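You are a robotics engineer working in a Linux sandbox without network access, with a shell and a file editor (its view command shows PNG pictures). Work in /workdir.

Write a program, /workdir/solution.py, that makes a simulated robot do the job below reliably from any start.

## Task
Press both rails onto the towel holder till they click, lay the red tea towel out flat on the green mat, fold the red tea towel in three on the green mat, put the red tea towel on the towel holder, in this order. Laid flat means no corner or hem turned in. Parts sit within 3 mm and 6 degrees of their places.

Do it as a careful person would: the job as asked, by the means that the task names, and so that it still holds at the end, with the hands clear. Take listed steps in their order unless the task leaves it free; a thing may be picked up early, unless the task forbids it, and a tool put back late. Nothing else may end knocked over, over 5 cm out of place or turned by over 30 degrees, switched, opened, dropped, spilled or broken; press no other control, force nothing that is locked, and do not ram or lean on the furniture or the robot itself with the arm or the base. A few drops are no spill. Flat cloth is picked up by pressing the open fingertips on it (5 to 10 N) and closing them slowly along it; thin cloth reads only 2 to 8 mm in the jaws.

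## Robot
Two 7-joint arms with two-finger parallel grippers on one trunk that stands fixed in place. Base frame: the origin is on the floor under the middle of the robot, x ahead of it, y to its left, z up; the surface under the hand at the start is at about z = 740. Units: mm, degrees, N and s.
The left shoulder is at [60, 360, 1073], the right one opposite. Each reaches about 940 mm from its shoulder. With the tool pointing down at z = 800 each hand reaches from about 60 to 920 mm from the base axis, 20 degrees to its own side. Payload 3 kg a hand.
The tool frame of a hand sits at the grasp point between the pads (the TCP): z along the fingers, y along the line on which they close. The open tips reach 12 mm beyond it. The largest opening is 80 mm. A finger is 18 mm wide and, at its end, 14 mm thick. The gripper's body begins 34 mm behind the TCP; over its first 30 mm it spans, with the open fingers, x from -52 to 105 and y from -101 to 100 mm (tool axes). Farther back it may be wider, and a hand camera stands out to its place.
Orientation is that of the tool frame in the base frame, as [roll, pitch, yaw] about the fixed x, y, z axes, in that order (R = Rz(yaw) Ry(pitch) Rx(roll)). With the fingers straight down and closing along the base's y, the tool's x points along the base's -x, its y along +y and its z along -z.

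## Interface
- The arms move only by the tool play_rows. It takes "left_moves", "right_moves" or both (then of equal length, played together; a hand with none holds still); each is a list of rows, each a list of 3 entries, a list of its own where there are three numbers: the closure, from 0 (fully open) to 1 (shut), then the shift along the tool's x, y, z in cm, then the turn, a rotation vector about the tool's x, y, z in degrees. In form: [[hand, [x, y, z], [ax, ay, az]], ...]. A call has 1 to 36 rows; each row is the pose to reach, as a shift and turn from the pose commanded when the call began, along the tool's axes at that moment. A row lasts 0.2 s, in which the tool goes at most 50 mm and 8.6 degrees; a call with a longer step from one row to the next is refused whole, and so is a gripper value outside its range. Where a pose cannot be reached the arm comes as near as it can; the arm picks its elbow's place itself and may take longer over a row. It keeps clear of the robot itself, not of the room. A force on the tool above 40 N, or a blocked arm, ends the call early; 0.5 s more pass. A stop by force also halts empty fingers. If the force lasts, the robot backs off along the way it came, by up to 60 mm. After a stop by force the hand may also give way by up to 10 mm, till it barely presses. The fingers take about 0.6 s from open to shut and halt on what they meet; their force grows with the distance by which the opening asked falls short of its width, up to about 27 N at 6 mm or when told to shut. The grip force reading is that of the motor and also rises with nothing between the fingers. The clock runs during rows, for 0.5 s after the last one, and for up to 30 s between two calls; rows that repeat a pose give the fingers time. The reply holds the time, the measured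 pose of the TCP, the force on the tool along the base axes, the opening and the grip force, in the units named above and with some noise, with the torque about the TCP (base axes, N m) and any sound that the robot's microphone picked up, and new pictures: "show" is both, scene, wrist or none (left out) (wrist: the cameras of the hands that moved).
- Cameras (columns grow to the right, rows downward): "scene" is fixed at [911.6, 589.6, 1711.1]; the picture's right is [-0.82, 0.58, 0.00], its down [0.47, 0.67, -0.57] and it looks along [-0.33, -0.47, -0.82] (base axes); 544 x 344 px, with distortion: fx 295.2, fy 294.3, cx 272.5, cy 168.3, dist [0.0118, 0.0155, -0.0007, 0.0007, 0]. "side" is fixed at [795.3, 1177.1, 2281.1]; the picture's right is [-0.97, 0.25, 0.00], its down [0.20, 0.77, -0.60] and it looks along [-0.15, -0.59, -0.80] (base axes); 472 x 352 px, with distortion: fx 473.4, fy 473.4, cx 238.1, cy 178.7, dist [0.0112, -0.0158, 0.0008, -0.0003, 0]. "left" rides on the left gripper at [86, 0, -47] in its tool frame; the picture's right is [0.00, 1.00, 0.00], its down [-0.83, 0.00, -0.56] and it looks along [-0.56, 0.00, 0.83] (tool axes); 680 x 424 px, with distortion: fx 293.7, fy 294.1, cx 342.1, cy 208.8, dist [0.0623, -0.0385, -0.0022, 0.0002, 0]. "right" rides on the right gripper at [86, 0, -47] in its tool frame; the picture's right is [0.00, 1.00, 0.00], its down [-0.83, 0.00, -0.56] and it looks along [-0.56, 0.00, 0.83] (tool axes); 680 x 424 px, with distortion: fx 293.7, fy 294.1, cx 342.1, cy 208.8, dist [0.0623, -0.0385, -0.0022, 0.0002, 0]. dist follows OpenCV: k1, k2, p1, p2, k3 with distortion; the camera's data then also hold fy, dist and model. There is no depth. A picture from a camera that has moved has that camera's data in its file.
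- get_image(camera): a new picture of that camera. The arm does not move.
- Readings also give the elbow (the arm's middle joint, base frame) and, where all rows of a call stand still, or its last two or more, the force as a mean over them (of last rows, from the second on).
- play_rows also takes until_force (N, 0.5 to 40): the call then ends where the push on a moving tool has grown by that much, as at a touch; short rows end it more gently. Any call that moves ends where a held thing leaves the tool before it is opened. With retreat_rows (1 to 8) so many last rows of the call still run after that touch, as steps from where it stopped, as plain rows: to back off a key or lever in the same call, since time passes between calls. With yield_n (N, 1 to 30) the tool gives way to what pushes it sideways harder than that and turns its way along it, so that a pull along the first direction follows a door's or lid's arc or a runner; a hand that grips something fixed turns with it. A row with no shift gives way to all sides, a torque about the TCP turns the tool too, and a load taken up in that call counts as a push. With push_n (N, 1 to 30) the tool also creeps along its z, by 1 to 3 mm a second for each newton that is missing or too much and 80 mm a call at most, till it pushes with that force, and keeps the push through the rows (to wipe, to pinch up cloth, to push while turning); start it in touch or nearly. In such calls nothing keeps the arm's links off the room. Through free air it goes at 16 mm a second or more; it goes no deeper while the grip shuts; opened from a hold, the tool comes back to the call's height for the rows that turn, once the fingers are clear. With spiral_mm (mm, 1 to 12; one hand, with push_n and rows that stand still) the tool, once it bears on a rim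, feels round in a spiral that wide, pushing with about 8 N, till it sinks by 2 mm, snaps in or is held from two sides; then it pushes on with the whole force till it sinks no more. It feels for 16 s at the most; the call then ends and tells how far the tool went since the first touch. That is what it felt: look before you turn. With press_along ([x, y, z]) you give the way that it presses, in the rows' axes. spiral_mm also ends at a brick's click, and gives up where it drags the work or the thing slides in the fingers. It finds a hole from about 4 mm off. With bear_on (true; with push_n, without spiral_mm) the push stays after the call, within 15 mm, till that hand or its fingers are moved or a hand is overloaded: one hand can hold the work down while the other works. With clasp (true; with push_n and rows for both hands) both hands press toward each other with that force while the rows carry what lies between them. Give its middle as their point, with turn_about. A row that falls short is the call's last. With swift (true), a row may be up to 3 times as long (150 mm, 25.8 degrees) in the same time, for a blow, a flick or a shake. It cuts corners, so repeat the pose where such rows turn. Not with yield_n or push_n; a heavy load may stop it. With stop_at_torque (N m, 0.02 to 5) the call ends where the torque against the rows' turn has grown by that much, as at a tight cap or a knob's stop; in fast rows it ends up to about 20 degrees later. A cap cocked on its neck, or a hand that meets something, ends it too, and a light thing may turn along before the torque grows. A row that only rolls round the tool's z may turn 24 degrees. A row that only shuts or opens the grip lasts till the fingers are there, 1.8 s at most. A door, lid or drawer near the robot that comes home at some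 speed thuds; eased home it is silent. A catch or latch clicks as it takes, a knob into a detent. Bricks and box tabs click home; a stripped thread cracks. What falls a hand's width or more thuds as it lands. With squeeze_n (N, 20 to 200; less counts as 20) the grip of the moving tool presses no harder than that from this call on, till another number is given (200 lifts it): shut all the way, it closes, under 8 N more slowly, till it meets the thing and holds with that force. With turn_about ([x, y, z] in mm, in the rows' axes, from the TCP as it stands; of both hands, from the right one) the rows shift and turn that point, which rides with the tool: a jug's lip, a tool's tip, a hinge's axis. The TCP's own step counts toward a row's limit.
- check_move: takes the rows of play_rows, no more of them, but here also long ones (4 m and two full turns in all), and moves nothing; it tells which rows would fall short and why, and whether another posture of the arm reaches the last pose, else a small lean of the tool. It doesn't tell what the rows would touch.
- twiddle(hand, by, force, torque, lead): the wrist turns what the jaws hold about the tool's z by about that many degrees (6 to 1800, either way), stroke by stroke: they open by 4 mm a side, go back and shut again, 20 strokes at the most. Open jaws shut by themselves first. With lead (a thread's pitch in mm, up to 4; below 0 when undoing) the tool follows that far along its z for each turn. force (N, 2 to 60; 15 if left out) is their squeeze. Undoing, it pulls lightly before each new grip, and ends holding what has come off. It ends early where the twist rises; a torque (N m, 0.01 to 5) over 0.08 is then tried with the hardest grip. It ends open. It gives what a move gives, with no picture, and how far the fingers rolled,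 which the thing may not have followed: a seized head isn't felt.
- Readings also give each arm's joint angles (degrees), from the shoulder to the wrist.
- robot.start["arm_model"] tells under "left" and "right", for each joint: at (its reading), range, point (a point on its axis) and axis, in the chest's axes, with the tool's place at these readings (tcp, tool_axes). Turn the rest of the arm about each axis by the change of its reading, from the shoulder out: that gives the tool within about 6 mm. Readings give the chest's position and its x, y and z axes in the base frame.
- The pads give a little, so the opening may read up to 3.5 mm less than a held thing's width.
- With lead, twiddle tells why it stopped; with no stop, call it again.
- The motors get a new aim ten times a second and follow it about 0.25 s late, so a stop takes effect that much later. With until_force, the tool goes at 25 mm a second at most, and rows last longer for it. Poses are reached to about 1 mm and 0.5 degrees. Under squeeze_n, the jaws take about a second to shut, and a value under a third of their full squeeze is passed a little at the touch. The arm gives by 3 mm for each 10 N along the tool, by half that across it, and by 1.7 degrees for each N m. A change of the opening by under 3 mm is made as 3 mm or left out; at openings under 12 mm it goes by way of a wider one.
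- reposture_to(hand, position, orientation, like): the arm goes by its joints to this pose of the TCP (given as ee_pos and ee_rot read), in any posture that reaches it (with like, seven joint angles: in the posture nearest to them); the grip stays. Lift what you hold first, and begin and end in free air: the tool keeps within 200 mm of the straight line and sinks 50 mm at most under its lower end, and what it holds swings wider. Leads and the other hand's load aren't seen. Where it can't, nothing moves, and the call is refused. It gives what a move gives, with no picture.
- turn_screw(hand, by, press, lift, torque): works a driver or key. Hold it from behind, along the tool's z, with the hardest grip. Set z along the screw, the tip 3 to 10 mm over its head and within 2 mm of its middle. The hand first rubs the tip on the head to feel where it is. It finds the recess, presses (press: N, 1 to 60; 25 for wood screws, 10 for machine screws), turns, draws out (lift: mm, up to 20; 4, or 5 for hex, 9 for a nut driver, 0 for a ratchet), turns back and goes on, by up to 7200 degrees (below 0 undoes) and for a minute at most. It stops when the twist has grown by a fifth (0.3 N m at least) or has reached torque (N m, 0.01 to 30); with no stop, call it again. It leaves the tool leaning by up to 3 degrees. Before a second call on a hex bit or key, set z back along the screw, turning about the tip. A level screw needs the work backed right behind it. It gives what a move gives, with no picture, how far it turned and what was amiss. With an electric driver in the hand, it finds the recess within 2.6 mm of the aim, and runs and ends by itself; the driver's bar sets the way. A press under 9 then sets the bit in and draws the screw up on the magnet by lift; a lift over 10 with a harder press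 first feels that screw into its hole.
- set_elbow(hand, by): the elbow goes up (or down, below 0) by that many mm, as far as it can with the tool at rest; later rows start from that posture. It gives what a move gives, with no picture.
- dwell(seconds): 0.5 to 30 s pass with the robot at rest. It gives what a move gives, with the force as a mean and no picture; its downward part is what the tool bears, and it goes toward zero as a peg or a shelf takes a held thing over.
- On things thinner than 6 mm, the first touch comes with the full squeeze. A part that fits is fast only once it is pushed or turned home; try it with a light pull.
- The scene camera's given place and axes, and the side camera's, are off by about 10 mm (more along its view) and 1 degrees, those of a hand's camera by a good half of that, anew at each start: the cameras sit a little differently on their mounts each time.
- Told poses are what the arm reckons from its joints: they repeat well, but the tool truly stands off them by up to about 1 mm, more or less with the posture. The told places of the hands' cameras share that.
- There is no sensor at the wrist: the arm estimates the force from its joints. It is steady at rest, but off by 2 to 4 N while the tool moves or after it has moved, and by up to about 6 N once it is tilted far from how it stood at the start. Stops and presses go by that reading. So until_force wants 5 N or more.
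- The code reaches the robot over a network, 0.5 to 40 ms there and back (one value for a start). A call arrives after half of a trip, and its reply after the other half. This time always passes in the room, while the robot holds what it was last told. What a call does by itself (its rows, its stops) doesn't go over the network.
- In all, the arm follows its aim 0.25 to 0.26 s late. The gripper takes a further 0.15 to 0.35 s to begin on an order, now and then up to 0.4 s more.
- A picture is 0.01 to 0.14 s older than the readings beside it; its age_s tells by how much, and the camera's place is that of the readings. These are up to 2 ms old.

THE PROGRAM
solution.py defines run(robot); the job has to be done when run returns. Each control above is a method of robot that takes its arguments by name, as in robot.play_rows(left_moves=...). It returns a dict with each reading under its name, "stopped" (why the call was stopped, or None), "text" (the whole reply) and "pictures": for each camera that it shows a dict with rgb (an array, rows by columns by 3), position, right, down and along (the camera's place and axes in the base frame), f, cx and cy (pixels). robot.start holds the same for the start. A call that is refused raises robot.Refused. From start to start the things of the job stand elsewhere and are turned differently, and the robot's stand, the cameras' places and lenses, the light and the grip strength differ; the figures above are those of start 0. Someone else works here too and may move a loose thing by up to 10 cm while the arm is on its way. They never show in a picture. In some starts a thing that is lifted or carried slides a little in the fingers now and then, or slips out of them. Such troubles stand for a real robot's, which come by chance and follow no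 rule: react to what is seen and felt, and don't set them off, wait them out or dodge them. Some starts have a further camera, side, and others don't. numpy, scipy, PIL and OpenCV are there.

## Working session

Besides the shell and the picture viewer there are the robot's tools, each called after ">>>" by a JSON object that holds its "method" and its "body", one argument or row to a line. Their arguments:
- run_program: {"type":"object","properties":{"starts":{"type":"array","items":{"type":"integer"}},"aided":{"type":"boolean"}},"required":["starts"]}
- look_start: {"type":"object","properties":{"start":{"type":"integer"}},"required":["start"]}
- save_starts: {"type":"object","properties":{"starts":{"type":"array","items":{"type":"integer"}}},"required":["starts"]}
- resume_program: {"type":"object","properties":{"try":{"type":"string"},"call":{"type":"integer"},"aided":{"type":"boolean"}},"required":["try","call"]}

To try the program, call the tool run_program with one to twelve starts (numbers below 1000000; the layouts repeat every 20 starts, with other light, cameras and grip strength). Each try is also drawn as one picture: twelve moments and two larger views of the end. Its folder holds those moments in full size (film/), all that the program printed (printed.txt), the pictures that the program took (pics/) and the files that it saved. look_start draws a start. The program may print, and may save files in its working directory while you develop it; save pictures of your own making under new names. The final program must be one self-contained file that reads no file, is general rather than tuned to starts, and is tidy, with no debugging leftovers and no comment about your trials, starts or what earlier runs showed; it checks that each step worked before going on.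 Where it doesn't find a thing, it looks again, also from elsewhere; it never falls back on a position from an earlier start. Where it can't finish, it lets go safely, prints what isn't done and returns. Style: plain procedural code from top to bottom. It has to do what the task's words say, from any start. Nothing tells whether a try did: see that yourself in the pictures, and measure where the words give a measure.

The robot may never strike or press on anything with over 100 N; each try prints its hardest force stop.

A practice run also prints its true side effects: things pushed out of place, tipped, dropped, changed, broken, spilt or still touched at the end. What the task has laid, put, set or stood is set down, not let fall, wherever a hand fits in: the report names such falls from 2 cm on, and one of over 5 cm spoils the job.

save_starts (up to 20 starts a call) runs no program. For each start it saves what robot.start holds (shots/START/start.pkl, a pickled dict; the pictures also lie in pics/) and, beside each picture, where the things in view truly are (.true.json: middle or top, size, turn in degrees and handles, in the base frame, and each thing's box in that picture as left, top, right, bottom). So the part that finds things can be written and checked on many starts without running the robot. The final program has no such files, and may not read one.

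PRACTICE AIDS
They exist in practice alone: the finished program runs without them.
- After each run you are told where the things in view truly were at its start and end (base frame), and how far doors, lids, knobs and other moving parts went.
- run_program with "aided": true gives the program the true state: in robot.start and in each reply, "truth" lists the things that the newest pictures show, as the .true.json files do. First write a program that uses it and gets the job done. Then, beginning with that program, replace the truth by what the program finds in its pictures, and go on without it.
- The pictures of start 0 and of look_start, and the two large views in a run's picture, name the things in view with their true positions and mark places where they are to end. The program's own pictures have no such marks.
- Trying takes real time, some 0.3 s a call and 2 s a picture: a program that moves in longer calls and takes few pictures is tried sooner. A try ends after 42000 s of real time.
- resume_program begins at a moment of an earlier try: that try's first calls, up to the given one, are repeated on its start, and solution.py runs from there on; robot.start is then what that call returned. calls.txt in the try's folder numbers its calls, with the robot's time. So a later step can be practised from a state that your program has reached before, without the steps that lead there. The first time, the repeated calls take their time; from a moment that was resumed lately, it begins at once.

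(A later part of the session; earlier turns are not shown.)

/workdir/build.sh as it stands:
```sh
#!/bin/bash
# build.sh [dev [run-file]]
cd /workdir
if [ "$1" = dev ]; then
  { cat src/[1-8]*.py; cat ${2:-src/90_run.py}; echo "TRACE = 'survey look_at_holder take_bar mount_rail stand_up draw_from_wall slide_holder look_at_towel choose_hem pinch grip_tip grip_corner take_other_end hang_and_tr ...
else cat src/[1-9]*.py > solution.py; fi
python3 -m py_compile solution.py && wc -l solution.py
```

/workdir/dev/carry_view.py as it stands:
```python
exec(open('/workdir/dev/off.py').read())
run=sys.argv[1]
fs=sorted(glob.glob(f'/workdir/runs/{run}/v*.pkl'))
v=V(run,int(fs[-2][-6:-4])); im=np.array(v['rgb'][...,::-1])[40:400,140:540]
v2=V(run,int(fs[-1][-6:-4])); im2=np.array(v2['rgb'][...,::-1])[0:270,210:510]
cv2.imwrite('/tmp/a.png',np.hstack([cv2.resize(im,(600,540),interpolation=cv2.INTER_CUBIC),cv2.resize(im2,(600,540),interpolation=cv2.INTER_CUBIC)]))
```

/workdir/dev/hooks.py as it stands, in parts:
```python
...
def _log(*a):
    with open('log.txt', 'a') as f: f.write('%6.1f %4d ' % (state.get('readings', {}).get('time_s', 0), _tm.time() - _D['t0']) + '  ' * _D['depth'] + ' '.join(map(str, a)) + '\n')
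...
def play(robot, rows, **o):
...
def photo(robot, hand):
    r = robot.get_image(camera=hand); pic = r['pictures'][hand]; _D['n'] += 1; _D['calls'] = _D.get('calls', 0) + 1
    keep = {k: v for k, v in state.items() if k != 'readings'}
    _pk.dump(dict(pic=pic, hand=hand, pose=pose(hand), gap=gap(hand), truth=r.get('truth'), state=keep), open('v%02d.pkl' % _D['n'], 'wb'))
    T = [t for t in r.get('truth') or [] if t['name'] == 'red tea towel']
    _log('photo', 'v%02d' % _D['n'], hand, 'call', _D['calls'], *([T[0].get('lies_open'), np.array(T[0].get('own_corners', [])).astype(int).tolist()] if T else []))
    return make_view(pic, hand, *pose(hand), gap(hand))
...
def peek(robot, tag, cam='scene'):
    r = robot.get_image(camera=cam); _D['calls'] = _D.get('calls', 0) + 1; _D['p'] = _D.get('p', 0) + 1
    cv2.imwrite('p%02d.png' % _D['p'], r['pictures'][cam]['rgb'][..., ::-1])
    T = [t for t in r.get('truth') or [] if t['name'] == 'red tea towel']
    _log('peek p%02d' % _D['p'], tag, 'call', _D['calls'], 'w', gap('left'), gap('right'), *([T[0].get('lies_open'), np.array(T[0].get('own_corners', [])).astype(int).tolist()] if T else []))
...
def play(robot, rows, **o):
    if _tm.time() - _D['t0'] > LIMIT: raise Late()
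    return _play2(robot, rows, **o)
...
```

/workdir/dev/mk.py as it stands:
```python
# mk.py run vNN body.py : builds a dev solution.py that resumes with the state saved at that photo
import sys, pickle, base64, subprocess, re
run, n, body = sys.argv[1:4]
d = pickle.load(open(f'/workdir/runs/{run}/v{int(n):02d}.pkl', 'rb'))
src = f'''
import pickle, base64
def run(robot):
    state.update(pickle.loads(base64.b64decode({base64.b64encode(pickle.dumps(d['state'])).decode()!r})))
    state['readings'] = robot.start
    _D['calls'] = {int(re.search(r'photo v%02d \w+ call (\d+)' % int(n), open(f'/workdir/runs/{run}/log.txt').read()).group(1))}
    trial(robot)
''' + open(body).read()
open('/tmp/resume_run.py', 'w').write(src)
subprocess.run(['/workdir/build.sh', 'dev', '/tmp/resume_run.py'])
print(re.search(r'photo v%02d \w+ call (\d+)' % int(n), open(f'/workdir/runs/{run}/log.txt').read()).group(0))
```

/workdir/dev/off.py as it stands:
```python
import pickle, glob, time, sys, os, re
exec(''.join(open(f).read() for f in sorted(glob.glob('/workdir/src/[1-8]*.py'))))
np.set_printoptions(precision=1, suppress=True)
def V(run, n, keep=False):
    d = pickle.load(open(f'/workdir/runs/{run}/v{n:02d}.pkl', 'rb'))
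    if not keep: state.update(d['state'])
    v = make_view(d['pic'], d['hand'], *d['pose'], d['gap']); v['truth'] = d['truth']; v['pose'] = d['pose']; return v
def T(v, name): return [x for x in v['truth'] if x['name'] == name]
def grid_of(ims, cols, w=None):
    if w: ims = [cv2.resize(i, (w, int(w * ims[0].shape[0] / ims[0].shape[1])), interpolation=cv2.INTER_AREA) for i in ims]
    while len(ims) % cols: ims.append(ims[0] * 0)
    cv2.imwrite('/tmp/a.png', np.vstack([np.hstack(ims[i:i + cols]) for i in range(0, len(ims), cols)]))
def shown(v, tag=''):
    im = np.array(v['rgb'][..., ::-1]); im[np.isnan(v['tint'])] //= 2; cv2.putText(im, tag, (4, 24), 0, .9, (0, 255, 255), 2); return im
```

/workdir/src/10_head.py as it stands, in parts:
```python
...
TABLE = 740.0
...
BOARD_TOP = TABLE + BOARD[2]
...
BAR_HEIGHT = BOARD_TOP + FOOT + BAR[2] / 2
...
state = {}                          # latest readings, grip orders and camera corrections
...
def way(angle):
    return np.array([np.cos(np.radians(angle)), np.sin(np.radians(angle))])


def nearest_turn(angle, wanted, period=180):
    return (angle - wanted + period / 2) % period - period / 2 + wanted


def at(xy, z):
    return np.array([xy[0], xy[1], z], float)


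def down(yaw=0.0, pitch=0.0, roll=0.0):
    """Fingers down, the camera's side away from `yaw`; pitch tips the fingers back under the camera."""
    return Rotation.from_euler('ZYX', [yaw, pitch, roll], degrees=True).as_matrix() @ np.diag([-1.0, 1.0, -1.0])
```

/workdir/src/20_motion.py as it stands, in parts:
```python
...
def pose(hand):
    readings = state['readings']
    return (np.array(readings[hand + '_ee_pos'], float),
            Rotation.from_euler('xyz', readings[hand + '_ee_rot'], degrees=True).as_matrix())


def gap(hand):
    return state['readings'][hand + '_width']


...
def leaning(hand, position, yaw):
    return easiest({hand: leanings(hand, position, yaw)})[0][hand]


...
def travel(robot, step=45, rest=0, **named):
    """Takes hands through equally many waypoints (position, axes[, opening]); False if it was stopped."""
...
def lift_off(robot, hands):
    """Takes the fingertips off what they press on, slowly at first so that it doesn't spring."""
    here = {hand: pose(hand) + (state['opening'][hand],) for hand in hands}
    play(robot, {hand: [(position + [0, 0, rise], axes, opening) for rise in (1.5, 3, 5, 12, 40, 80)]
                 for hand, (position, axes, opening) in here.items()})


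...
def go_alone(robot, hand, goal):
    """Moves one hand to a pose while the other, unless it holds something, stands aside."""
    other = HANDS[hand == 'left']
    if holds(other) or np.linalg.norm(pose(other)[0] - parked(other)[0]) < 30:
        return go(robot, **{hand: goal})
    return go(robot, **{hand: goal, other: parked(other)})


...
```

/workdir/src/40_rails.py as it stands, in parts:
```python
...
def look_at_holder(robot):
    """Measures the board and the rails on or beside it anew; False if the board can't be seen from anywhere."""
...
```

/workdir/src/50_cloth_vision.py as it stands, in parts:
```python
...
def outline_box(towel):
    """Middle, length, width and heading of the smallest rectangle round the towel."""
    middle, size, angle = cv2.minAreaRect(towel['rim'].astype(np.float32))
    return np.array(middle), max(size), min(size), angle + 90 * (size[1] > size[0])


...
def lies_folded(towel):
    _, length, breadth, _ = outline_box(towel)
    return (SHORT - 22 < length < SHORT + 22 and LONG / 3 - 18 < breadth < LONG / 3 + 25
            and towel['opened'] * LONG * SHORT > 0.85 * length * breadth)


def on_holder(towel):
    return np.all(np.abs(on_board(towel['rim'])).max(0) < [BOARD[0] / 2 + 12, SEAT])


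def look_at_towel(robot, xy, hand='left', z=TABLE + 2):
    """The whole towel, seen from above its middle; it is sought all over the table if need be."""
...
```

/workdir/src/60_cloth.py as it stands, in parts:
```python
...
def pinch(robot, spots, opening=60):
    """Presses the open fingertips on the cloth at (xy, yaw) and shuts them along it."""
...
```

>>> {"method": "resume_program", "body": {
  "try": "018_start14",
  "call": 140,
  "aided": true
}}

```text
start 14: the program ran to its end; ended at 348 s after 19 calls; force stops 0; side effects: none; picture: runs/029_start14/film.png
truly, at the start (base frame, mm): towel holder middle [693.0, -396.0, 754.0], turned -107.0 degrees; side rail middle [682.0, -431.0, 778.0], turned -107.0 degrees; side rail middle [703.0, -362.0, 778.0], turned -107.0 degrees; red tea towel middle [539.0, 270.0, 762.0], its own corners [[579.0, 259.0, 742.0], [608.0, 164.0, 769.0], [431.0, 311.0, 743.0], [599.0, 388.0, 751.0]], 24% lying open; green mat top [620.0, -105.0, 740.0], turned -90.0 degrees; towel holder top [693.0, -396.0, 754.0], turned -107.0 degrees
truly, at the end (base frame, mm): towel holder middle [693.0, -398.0, 754.0], turned -107.0 degrees; side rail middle [664.0, -493.0, 778.0], turned -107.0 degrees; side rail middle [722.0, -302.0, 778.0], turned -107.0 degrees; red tea towel middle [624.0, -358.0, 760.0], its own corners [[570.0, -207.0, 743.0], [587.0, -280.0, 758.0], [838.0, -397.0, 755.0], [605.0, -298.0, 776.0]], 35% lying open; green mat top [620.0, -105.0, 740.0], turned -90.0 degrees; towel holder top [693.0, -398.0, 754.0], turned -107.0 degrees
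```

```bash
cd /workdir && tail -22 runs/029_start14/log.txt | grep -v "look_at\|photo" | cut -c1-200; python3 dev/carry_view.py 029_start14
```

```text
 314.0   15 [597.31240955  94.14452492] 88.53193664550781 [ 0.95782472 -0.2873531 ] -16.699556269849438
 314.0   15 > pinch ({right:([597.3, 94.1] 88.5)})
 323.8  106   ! call 145 {'push_n': 8} r [597.8, 95.3, 756.5] F[0.6, -1.3, 5.1] w12.5 miss 0  []
 324.7  118 < pinch True w 13.8 12.2
 331.2  197 peek p01 hanging call 148 w 13.8 12.0 0.18 [[579, -206, 743], [584, -280, 759], [557, -351, 1041], [465, -271, 861]]
 336.2  260 peek p02 before release call 150 w 13.8 12.0 0.34 [[571, -207, 743], [587, -280, 758], [825, -436, 756], [606, -298, 775]]
 338.6  288 [ 801.7 -430.9  768.6] [1.1, -1.5, 4.5]
 347.7  335 > lies_folded ()
 347.7  335 < lies_folded False w 13.8 14.2
 347.7  335 > on_holder ()
 347.7  335 < on_holder False w 13.8 14.2
 347.7  335 box (array([ 636.57867432, -368.93322754]), 391.88323974609375, 189.24195861816406, 147.67499160766602) False False
 347.7  336 peek p03 end call 159 w 13.8 14.2 0.35 [[570, -207, 743], [587, -280, 758], [838, -397, 755], [605, -298, 776]]
```

View /tmp/a.png

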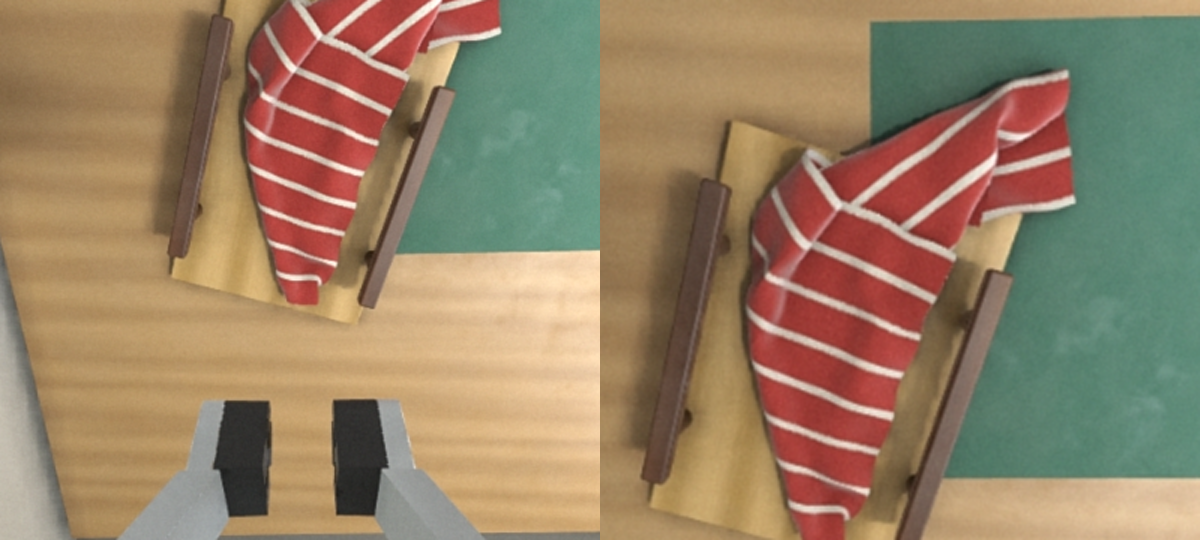

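```bash
cd /workdir && cp /tmp/body.py dev/body_carry_across.py && cat > /tmp/body.py <<'E'
def trial(robot):
    towel = look_at_towel(robot, np.array([594., -19]), 'right')
    middle, length, _, angle = outline_box(towel)
    lead = nearest_turn(angle, -90)
    grip = middle + (length / 2 - 50) * way(lead) + [SHIFT, 0]
    yaw = lead + 90
    oy = nearest_turn(state['board']['yaw'], -17)
    onward = way(oy); last_yaw = oy + 90
    pinch(robot, {'right': (grip, yaw)}, opening=72)
    side = way(oy + 90)
    end = state['board']['xy'] + 132 * onward + SHIFT * side
    top, begin = BAR_HEIGHT + 245, end - 240 * onward
    route = [(at((grip + middle) / 2, TABLE + 110), yaw), (at(middle, top), yaw),
             (at((middle + begin) / 2, top), (yaw + last_yaw) / 2), (at(begin, top), last_yaw)]
    travel(robot, step=30, rest=4, right=[leaning('right', place, turn) for place, turn in route])
    peek(robot, 'hanging')
    route = [at(begin + 10 * onward, BOARD_TOP + 215)] + [at(end + a * onward + b * side, BOARD_TOP + h) for a, b, h in PATH]
    travel(robot, step=25, right=[(place, down(last_yaw, 0)) for place in route])
    peek(robot, 'before release')
    position, axes = pose('right')
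    low = at(position, BOARD_TOP + 0.5 + 12 * abs(axes[2, 2]) + 9 * abs(axes[2, 0]))
    play(robot, {'right': [(low - at(s * 36 * onward, 0), axes, 78 * w) for s, w in ((0, 0), (0, 0.25), (0.25, 0.5), (0.5, 0.75), (0.75, 1), (1, 1), (1, 1))]})
    _log(pose('right')[0], state['readings']['right_contact_force'])
    lift_off(robot, ['right'])
    look_at_holder(robot)
    towel = look_at_towel(robot, state['board']['xy'], 'right', BOARD_TOP + 6)
    _log('box', outline_box(towel), lies_folded(towel), on_holder(towel))
    peek(robot, 'end')
SHIFT = 12
PATH = [(-60, 8, 105), (-12, 16, 68), (-2, -4, 36), (0, 0, 21)]
E
python3 dev/mk.py 018_start14 05 /tmp/body.py
```

```text
1427 solution.py
photo v05 left call 140
```

>>> {"method": "resume_program", "body": {
  "try": "018_start14",
  "call": 140,
  "aided": true
}}

```text
start 14: the program ran to its end; ended at 350 s after 21 calls; force stops 0; side effects: none; picture: runs/030_start14/film.png
truly, at the start (base frame, mm): towel holder middle [693.0, -396.0, 754.0], turned -107.0 degrees; side rail middle [682.0, -431.0, 778.0], turned -107.0 degrees; side rail middle [703.0, -362.0, 778.0], turned -107.0 degrees; red tea towel middle [539.0, 270.0, 762.0], its own corners [[579.0, 259.0, 742.0], [608.0, 164.0, 769.0], [431.0, 311.0, 743.0], [599.0, 388.0, 751.0]], 24% lying open; green mat top [620.0, -105.0, 740.0], turned -90.0 degrees; towel holder top [693.0, -396.0, 754.0], turned -107.0 degrees
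truly, at the end (base frame, mm): towel holder middle [693.0, -398.0, 754.0], turned -107.0 degrees; side rail middle [664.0, -493.0, 778.0], turned -107.0 degrees; side rail middle [722.0, -302.0, 778.0], turned -107.0 degrees; red tea towel middle [686.0, -343.0, 768.0], its own corners [[787.0, -287.0, 741.0], [540.0, -186.0, 741.0], [622.0, -405.0, 755.0], [812.0, -497.0, 758.0]], 46% lying open; green mat top [620.0, -105.0, 740.0], turned -90.0 degrees; towel holder top [693.0, -398.0, 754.0], turned -107.0 degrees
```

```bash
cd /workdir && tail -22 runs/030_start14/log.txt | grep -v "look_at\|photo" | cut -c1-200; python3 dev/carry_view.py 030_start14
```

```text
 313.9   13 > pinch ({right:([604.0, -112.0] -1.47)})
 321.5   71   ! call 145 {'push_n': 8} r [605.1, -111.2, 755.7] F[-0.5, -1.0, 9.1] w11.5 miss 1  []
 322.4   81 < pinch True w 13.8 11.2
 328.5  143 peek p01 hanging call 148 w 13.8 11.5 0.31 [[771, -298, 752], [578, -127, 741], [588, -391, 807], [613, -407, 978]]
 332.7  194 peek p02 before release call 150 w 13.8 11.5 0.46 [[786, -288, 741], [540, -186, 742], [631, -407, 755], [843, -499, 757]]
 334.9  222 [ 789.5 -414.4  768.2] [1.5, 0.7, 4.6]
 349.6  299 > lies_folded ()
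 349.6  299 < lies_folded False w 13.8 14.0
 349.6  299 > on_holder ()
 349.6  299 < on_holder False w 13.8 14.0
 349.6  299 box (array([ 678.800354  , -344.26953125]), 371.5862121582031, 203.57220458984375, 153.14668655395508) False False
 349.6  300 peek p03 end call 161 w 13.8 14.0 0.46 [[787, -287, 741], [540, -186, 741], [622, -405, 755], [812, -497, 758]]
```

View /tmp/a.png

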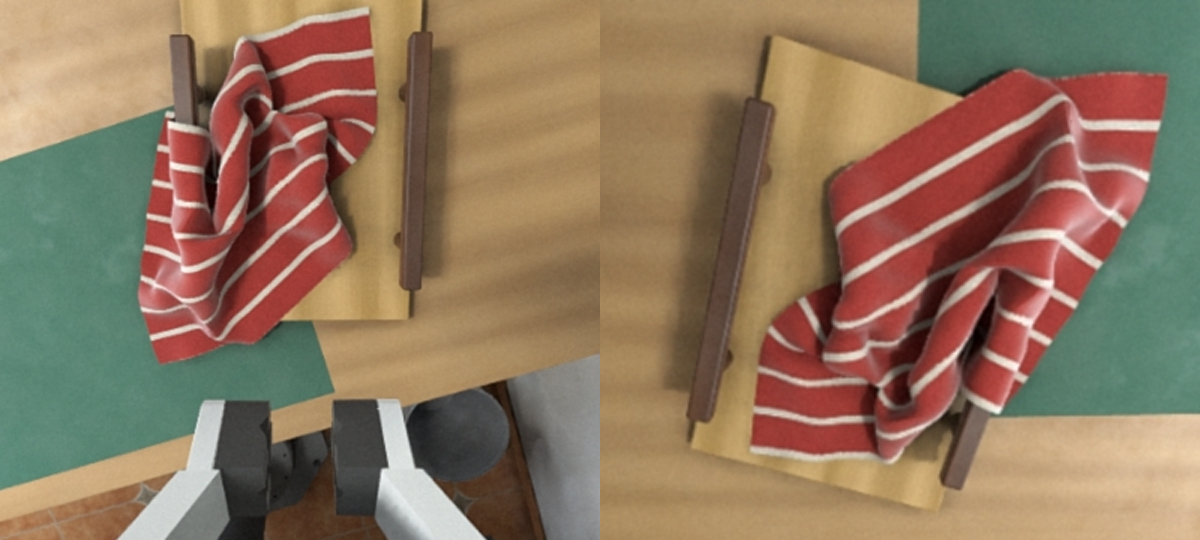

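```bash
cd /workdir && cp /tmp/body.py dev/body_carry_along.py && cat > dev/body_catch.py <<'E'
def one(robot, grip, yaw, back, opening):
    axes = down(yaw)
    go_alone(robot, 'right', (at(grip, TABLE + 70), axes, opening))
    travel(robot, right=[(at(grip, TABLE + z), axes) for z in (45, 33, 24, 17)])
    p = pose('right')[0]
    widths = [opening] * 3 + list(np.linspace(opening, 0, STEPS + 1)[1:]) + [0]
    if FORCE > 0:
        play(robot, {'right': [(p, axes, w) for w in widths]}, push_n=FORCE)
    else:
        play(robot, {'right': [(at(p, TABLE + 12 + FORCE), axes, w) for w in widths]})
    _log('PINCH', pose('right')[0], state['readings']['right_contact_force'], gap('right'))
    travel(robot, step=25, right=[(at(grip, TABLE + 30), axes), (at(grip + 25 * back, TABLE + 105), axes)])
    peek(robot, 'lifted')
    travel(robot, step=25, right=[(at(grip, TABLE + 20), axes)])
    play(robot, {'right': [(at(grip, TABLE + 12.5), axes, w) for w in (0, 40, 80)]})
    lift_off(robot, ['right'])
def trial(robot):
    one(robot, np.array([597.3, 94.1]), 88.5, way(-90), 72)
    one(robot, np.array([592., -133]), 88.5, way(90), 72)
    photo(robot, 'right')
E
{ cat dev/body_catch.py; echo "FORCE, STEPS = 12, 12"; } > /tmp/body.py; python3 dev/mk.py 018_start14 05 /tmp/body.py
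```

```text
1418 solution.py
photo v05 left call 140
```

>>> {"method": "resume_program", "body": {
  "try": "018_start14",
  "call": 140,
  "aided": true
}}

```text
start 14: the program ran to its end; ended at 349 s after 17 calls; force stops 0; side effects: none; picture: runs/031_start14/film.png
truly, at the start (base frame, mm): towel holder middle [693.0, -396.0, 754.0], turned -107.0 degrees; side rail middle [682.0, -431.0, 778.0], turned -107.0 degrees; side rail middle [703.0, -362.0, 778.0], turned -107.0 degrees; red tea towel middle [539.0, 270.0, 762.0], its own corners [[579.0, 259.0, 742.0], [608.0, 164.0, 769.0], [431.0, 311.0, 743.0], [599.0, 388.0, 751.0]], 24% lying open; green mat top [620.0, -105.0, 740.0], turned -90.0 degrees; towel holder top [693.0, -396.0, 754.0], turned -107.0 degrees
truly, at the end (base frame, mm): towel holder middle [693.0, -398.0, 754.0], turned -107.0 degrees; side rail middle [664.0, -493.0, 778.0], turned -107.0 degrees; side rail middle [722.0, -302.0, 778.0], turned -107.0 degrees; red tea towel middle [586.0, -28.0, 745.0], its own corners [[637.0, -166.0, 741.0], [657.0, 100.0, 741.0], [573.0, 106.0, 744.0], [511.0, -147.0, 753.0]], 32% lying open; green mat top [620.0, -105.0, 740.0], turned -90.0 degrees; towel holder top [693.0, -398.0, 754.0], turned -107.0 degrees
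```

```bash
cd /workdir && cat runs/031_start14/log.txt | cut -c1-200; { cat dev/body_catch.py; echo "FORCE, STEPS = -2, 12"; } > /tmp/body.py; python3 dev/mk.py 018_start14 05 /tmp/body.py
```

```text
 320.3   97 ! call 143 {'push_n': 12} r [598.0, 95.2, 756.3] F[0.4, -0.7, 10.8] w13.0 miss 2  []
 320.3   97 PINCH [598.   95.2 756.3] [0.4, -0.7, 10.8] 13.0
 321.8  121 peek p01 lifted call 145 w 13.8 12.8 0.31 [[663, -159, 741], [652, 114, 741], [596, 104, 800], [516, -137, 745]]
 341.7  382 ! call 151 {'push_n': 12} r [593.0, -131.5, 756.2] F[0.4, -1.6, 12.0] w6.2 miss 3  []
 341.7  382 PINCH [ 593.  -131.5  756.2] [0.4, -1.6, 12.0] 6.2
 343.2  405 peek p02 lifted call 153 w 13.8 5.5 0.26 [[599, -146, 786], [663, 108, 741], [581, 114, 744], [567, -115, 792]]
 348.8  476 photo v01 right call 157 0.32 [[637, -166, 741], [657, 100, 741], [573, 106, 744], [511, -147, 753]]
1418 solution.py
photo v05 left call 140
```

>>> {"method": "resume_program", "body": {
  "try": "018_start14",
  "call": 140,
  "aided": true
}}

```text
start 14: the program ran to its end; ended at 348 s after 17 calls; force stops 0; side effects: none; picture: runs/032_start14/film.png
truly, at the start (base frame, mm): towel holder middle [693.0, -396.0, 754.0], turned -107.0 degrees; side rail middle [682.0, -431.0, 778.0], turned -107.0 degrees; side rail middle [703.0, -362.0, 778.0], turned -107.0 degrees; red tea towel middle [539.0, 270.0, 762.0], its own corners [[579.0, 259.0, 742.0], [608.0, 164.0, 769.0], [431.0, 311.0, 743.0], [599.0, 388.0, 751.0]], 24% lying open; green mat top [620.0, -105.0, 740.0], turned -90.0 degrees; towel holder top [693.0, -396.0, 754.0], turned -107.0 degrees
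truly, at the end (base frame, mm): towel holder middle [693.0, -398.0, 754.0], turned -107.0 degrees; side rail middle [664.0, -493.0, 778.0], turned -107.0 degrees; side rail middle [722.0, -302.0, 778.0], turned -107.0 degrees; red tea towel middle [588.0, -20.0, 748.0], its own corners [[616.0, -171.0, 741.0], [659.0, 84.0, 741.0], [565.0, 133.0, 741.0], [511.0, -100.0, 752.0]], 33% lying open; green mat top [620.0, -105.0, 740.0], turned -90.0 degrees; towel holder top [693.0, -398.0, 754.0], turned -107.0 degrees
```

```bash
cd /workdir && cat runs/032_start14/log.txt | cut -c1-200
```

```text
 320.9   86 PINCH [597.9  96.1 756.3] [-0.3, -1.4, 12.9] 11.5
 323.1  118 peek p01 lifted call 145 w 13.8 4.0 0.26 [[664, -152, 741], [615, 84, 771], [595, 108, 811], [516, -131, 745]]
 341.4  330 PINCH [ 593.2 -131.2  755.9] [-2.4, -1.8, 13.4] 6.5
 342.9  352 peek p02 lifted call 153 w 13.8 3.8 0.3 [[654, -161, 741], [661, 87, 741], [560, 131, 741], [578, -87, 791]]
 347.7  405 photo v01 right call 157 0.33 [[616, -171, 741], [659, 84, 741], [565, 133, 741], [511, -100, 752]]
```

```bash
cd /workdir && cat > dev/body_catch.py <<'E'
def one(robot, edge, back):
    opening = 80
    grip = edge + 36 * back
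    roll = ROLL * np.sign(back[1])
    axes = down(-1.5, 0, roll)
    go_alone(robot, 'right', (at(grip, TABLE + 70), axes, opening))
    travel(robot, right=[(at(grip, TABLE + z), axes) for z in (45, 33, 24, 17)])
    p = pose('right')[0]
    widths = [opening] * 3 + list(np.linspace(opening, 0, STEPS + 1)[1:]) + [0]
    _log('tips', p + axes @ [0, 47, 12], p + axes @ [0, -47, 12])
    play(robot, {'right': [(p + at(back * FOLLOW * (opening - w) / 2, 0), axes, w) for w in widths]}, push_n=FORCE)
    _log('PINCH', pose('right')[0], state['readings']['right_contact_force'], gap('right'))
    grip = pose('right')[0][:2]
    travel(robot, step=25, right=[(at(grip, TABLE + 30), axes), (at(grip + 35 * back, TABLE + 115), axes)])
    peek(robot, 'lifted')
    photo(robot, 'right')
    grip = grip - 30 * back
    travel(robot, step=25, right=[(at(grip + 12 * back, TABLE + 60), axes), (at(grip, TABLE + 20), axes)])
    play(robot, {'right': [(at(grip + s * 36 * back, TABLE + 12.5), axes, 78 * w) for s, w in ((0, 0), (0, 0.25), (0.25, 0.5), (0.5, 0.75), (0.75, 1), (1, 1), (1, 1))]})
    lift_off(robot, ['right'])
    return look_at_towel(robot, np.array([594., -19]), 'right')
def trial(robot):
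    towel = one(robot, np.array([597.3, 122.]), way(-90))
    strip = towel['points'][np.abs(towel['points'][:, 0] - towel['xy'][0]) < 15]
    one(robot, np.array([towel['xy'][0], strip[:, 1].min()]), way(90))
E
{ cat dev/body_catch.py; echo "FORCE, STEPS, ROLL, FOLLOW = 10, 8, 2.5, 0"; } > /tmp/body.py; python3 dev/mk.py 018_start14 05 /tmp/body.py
```

```text
1423 solution.py
photo v05 left call 140
```

>>> {"method": "resume_program", "body": {
  "try": "018_start14",
  "call": 140,
  "aided": true
}}

```text
start 14: the program ran to its end; ended at 360 s after 22 calls; force stops 0; side effects: none; picture: runs/033_start14/film.png
truly, at the start (base frame, mm): towel holder middle [693.0, -396.0, 754.0], turned -107.0 degrees; side rail middle [682.0, -431.0, 778.0], turned -107.0 degrees; side rail middle [703.0, -362.0, 778.0], turned -107.0 degrees; red tea towel middle [539.0, 270.0, 762.0], its own corners [[579.0, 259.0, 742.0], [608.0, 164.0, 769.0], [431.0, 311.0, 743.0], [599.0, 388.0, 751.0]], 24% lying open; green mat top [620.0, -105.0, 740.0], turned -90.0 degrees; towel holder top [693.0, -396.0, 754.0], turned -107.0 degrees
truly, at the end (base frame, mm): towel holder middle [693.0, -398.0, 754.0], turned -107.0 degrees; side rail middle [664.0, -493.0, 778.0], turned -107.0 degrees; side rail middle [722.0, -302.0, 778.0], turned -107.0 degrees; red tea towel middle [590.0, -17.0, 744.0], its own corners [[662.0, -136.0, 741.0], [660.0, 112.0, 741.0], [534.0, 125.0, 743.0], [517.0, -131.0, 748.0]], 34% lying open; green mat top [620.0, -105.0, 740.0], turned -90.0 degrees; towel holder top [693.0, -398.0, 754.0], turned -107.0 degrees
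```

```bash
cd /workdir && grep -v look_at runs/033_start14/log.txt | cut -c1-200; cat > dev/allv.py <<'E'
exec(open('/workdir/dev/off.py').read())
run=sys.argv[1]; ns=[int(a) for a in sys.argv[4:]] or [int(f[-6:-4]) for f in sorted(glob.glob(f'/workdir/runs/{run}/v*.pkl'))]
grid_of([shown(V(run,n),str(n)) for n in ns],int(sys.argv[2]),int(sys.argv[3]))
E
python3 dev/allv.py 033_start14 2 600
```

```text
 315.6   18 tips [599.21544371 132.31592274 742.66131013] [596.75715255  38.4375707  746.76153255]
 325.3  137 ! call 143 {'push_n': 10} r [599.0, 87.2, 754.8] F[0.6, -0.7, 10.7] w7.5 miss 3  []
 325.3  137 PINCH [599.   87.2 754.8] [0.6, -0.7, 10.7] 7.5
 326.9  160 peek p01 lifted call 145 w 13.8 4.8 0.26 [[663, -137, 741], [652, 82, 849], [566, 83, 835], [515, -110, 746]]
 326.9  162 photo v01 right call 146 0.26 [[663, -137, 741], [652, 82, 849], [566, 83, 836], [515, -110, 746]]
 335.5  246   photo v02 right call 151 0.34 [[662, -161, 741], [660, 109, 741], [543, 126, 751], [513, -137, 745]]
 339.5  260 tips [594.74284745 -75.1375707  747.56153255] [ 592.28455629 -169.01592274  743.46131013]
 345.0  330 ! call 154 {'push_n': 10} r [594.4, -122.1, 754.8] F[1.9, -1.7, 9.1] w4.0 miss 3  []
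 345.0  330 PINCH [ 594.4 -122.1  754.8] [1.9, -1.7, 9.1] 4.0
 346.6  354 peek p02 lifted call 156 w 13.8 4.0 0.26 [[651, -113, 849], [668, 88, 741], [544, 107, 743], [531, -127, 856]]
 346.6  355 photo v03 right call 157 0.26 [[651, -112, 849], [668, 88, 741], [544, 107, 743], [531, -127, 856]]
 359.9  468   photo v04 right call 162 0.34 [[662, -136, 741], [660, 112, 741], [534, 125, 743], [517, -131, 748]]
```

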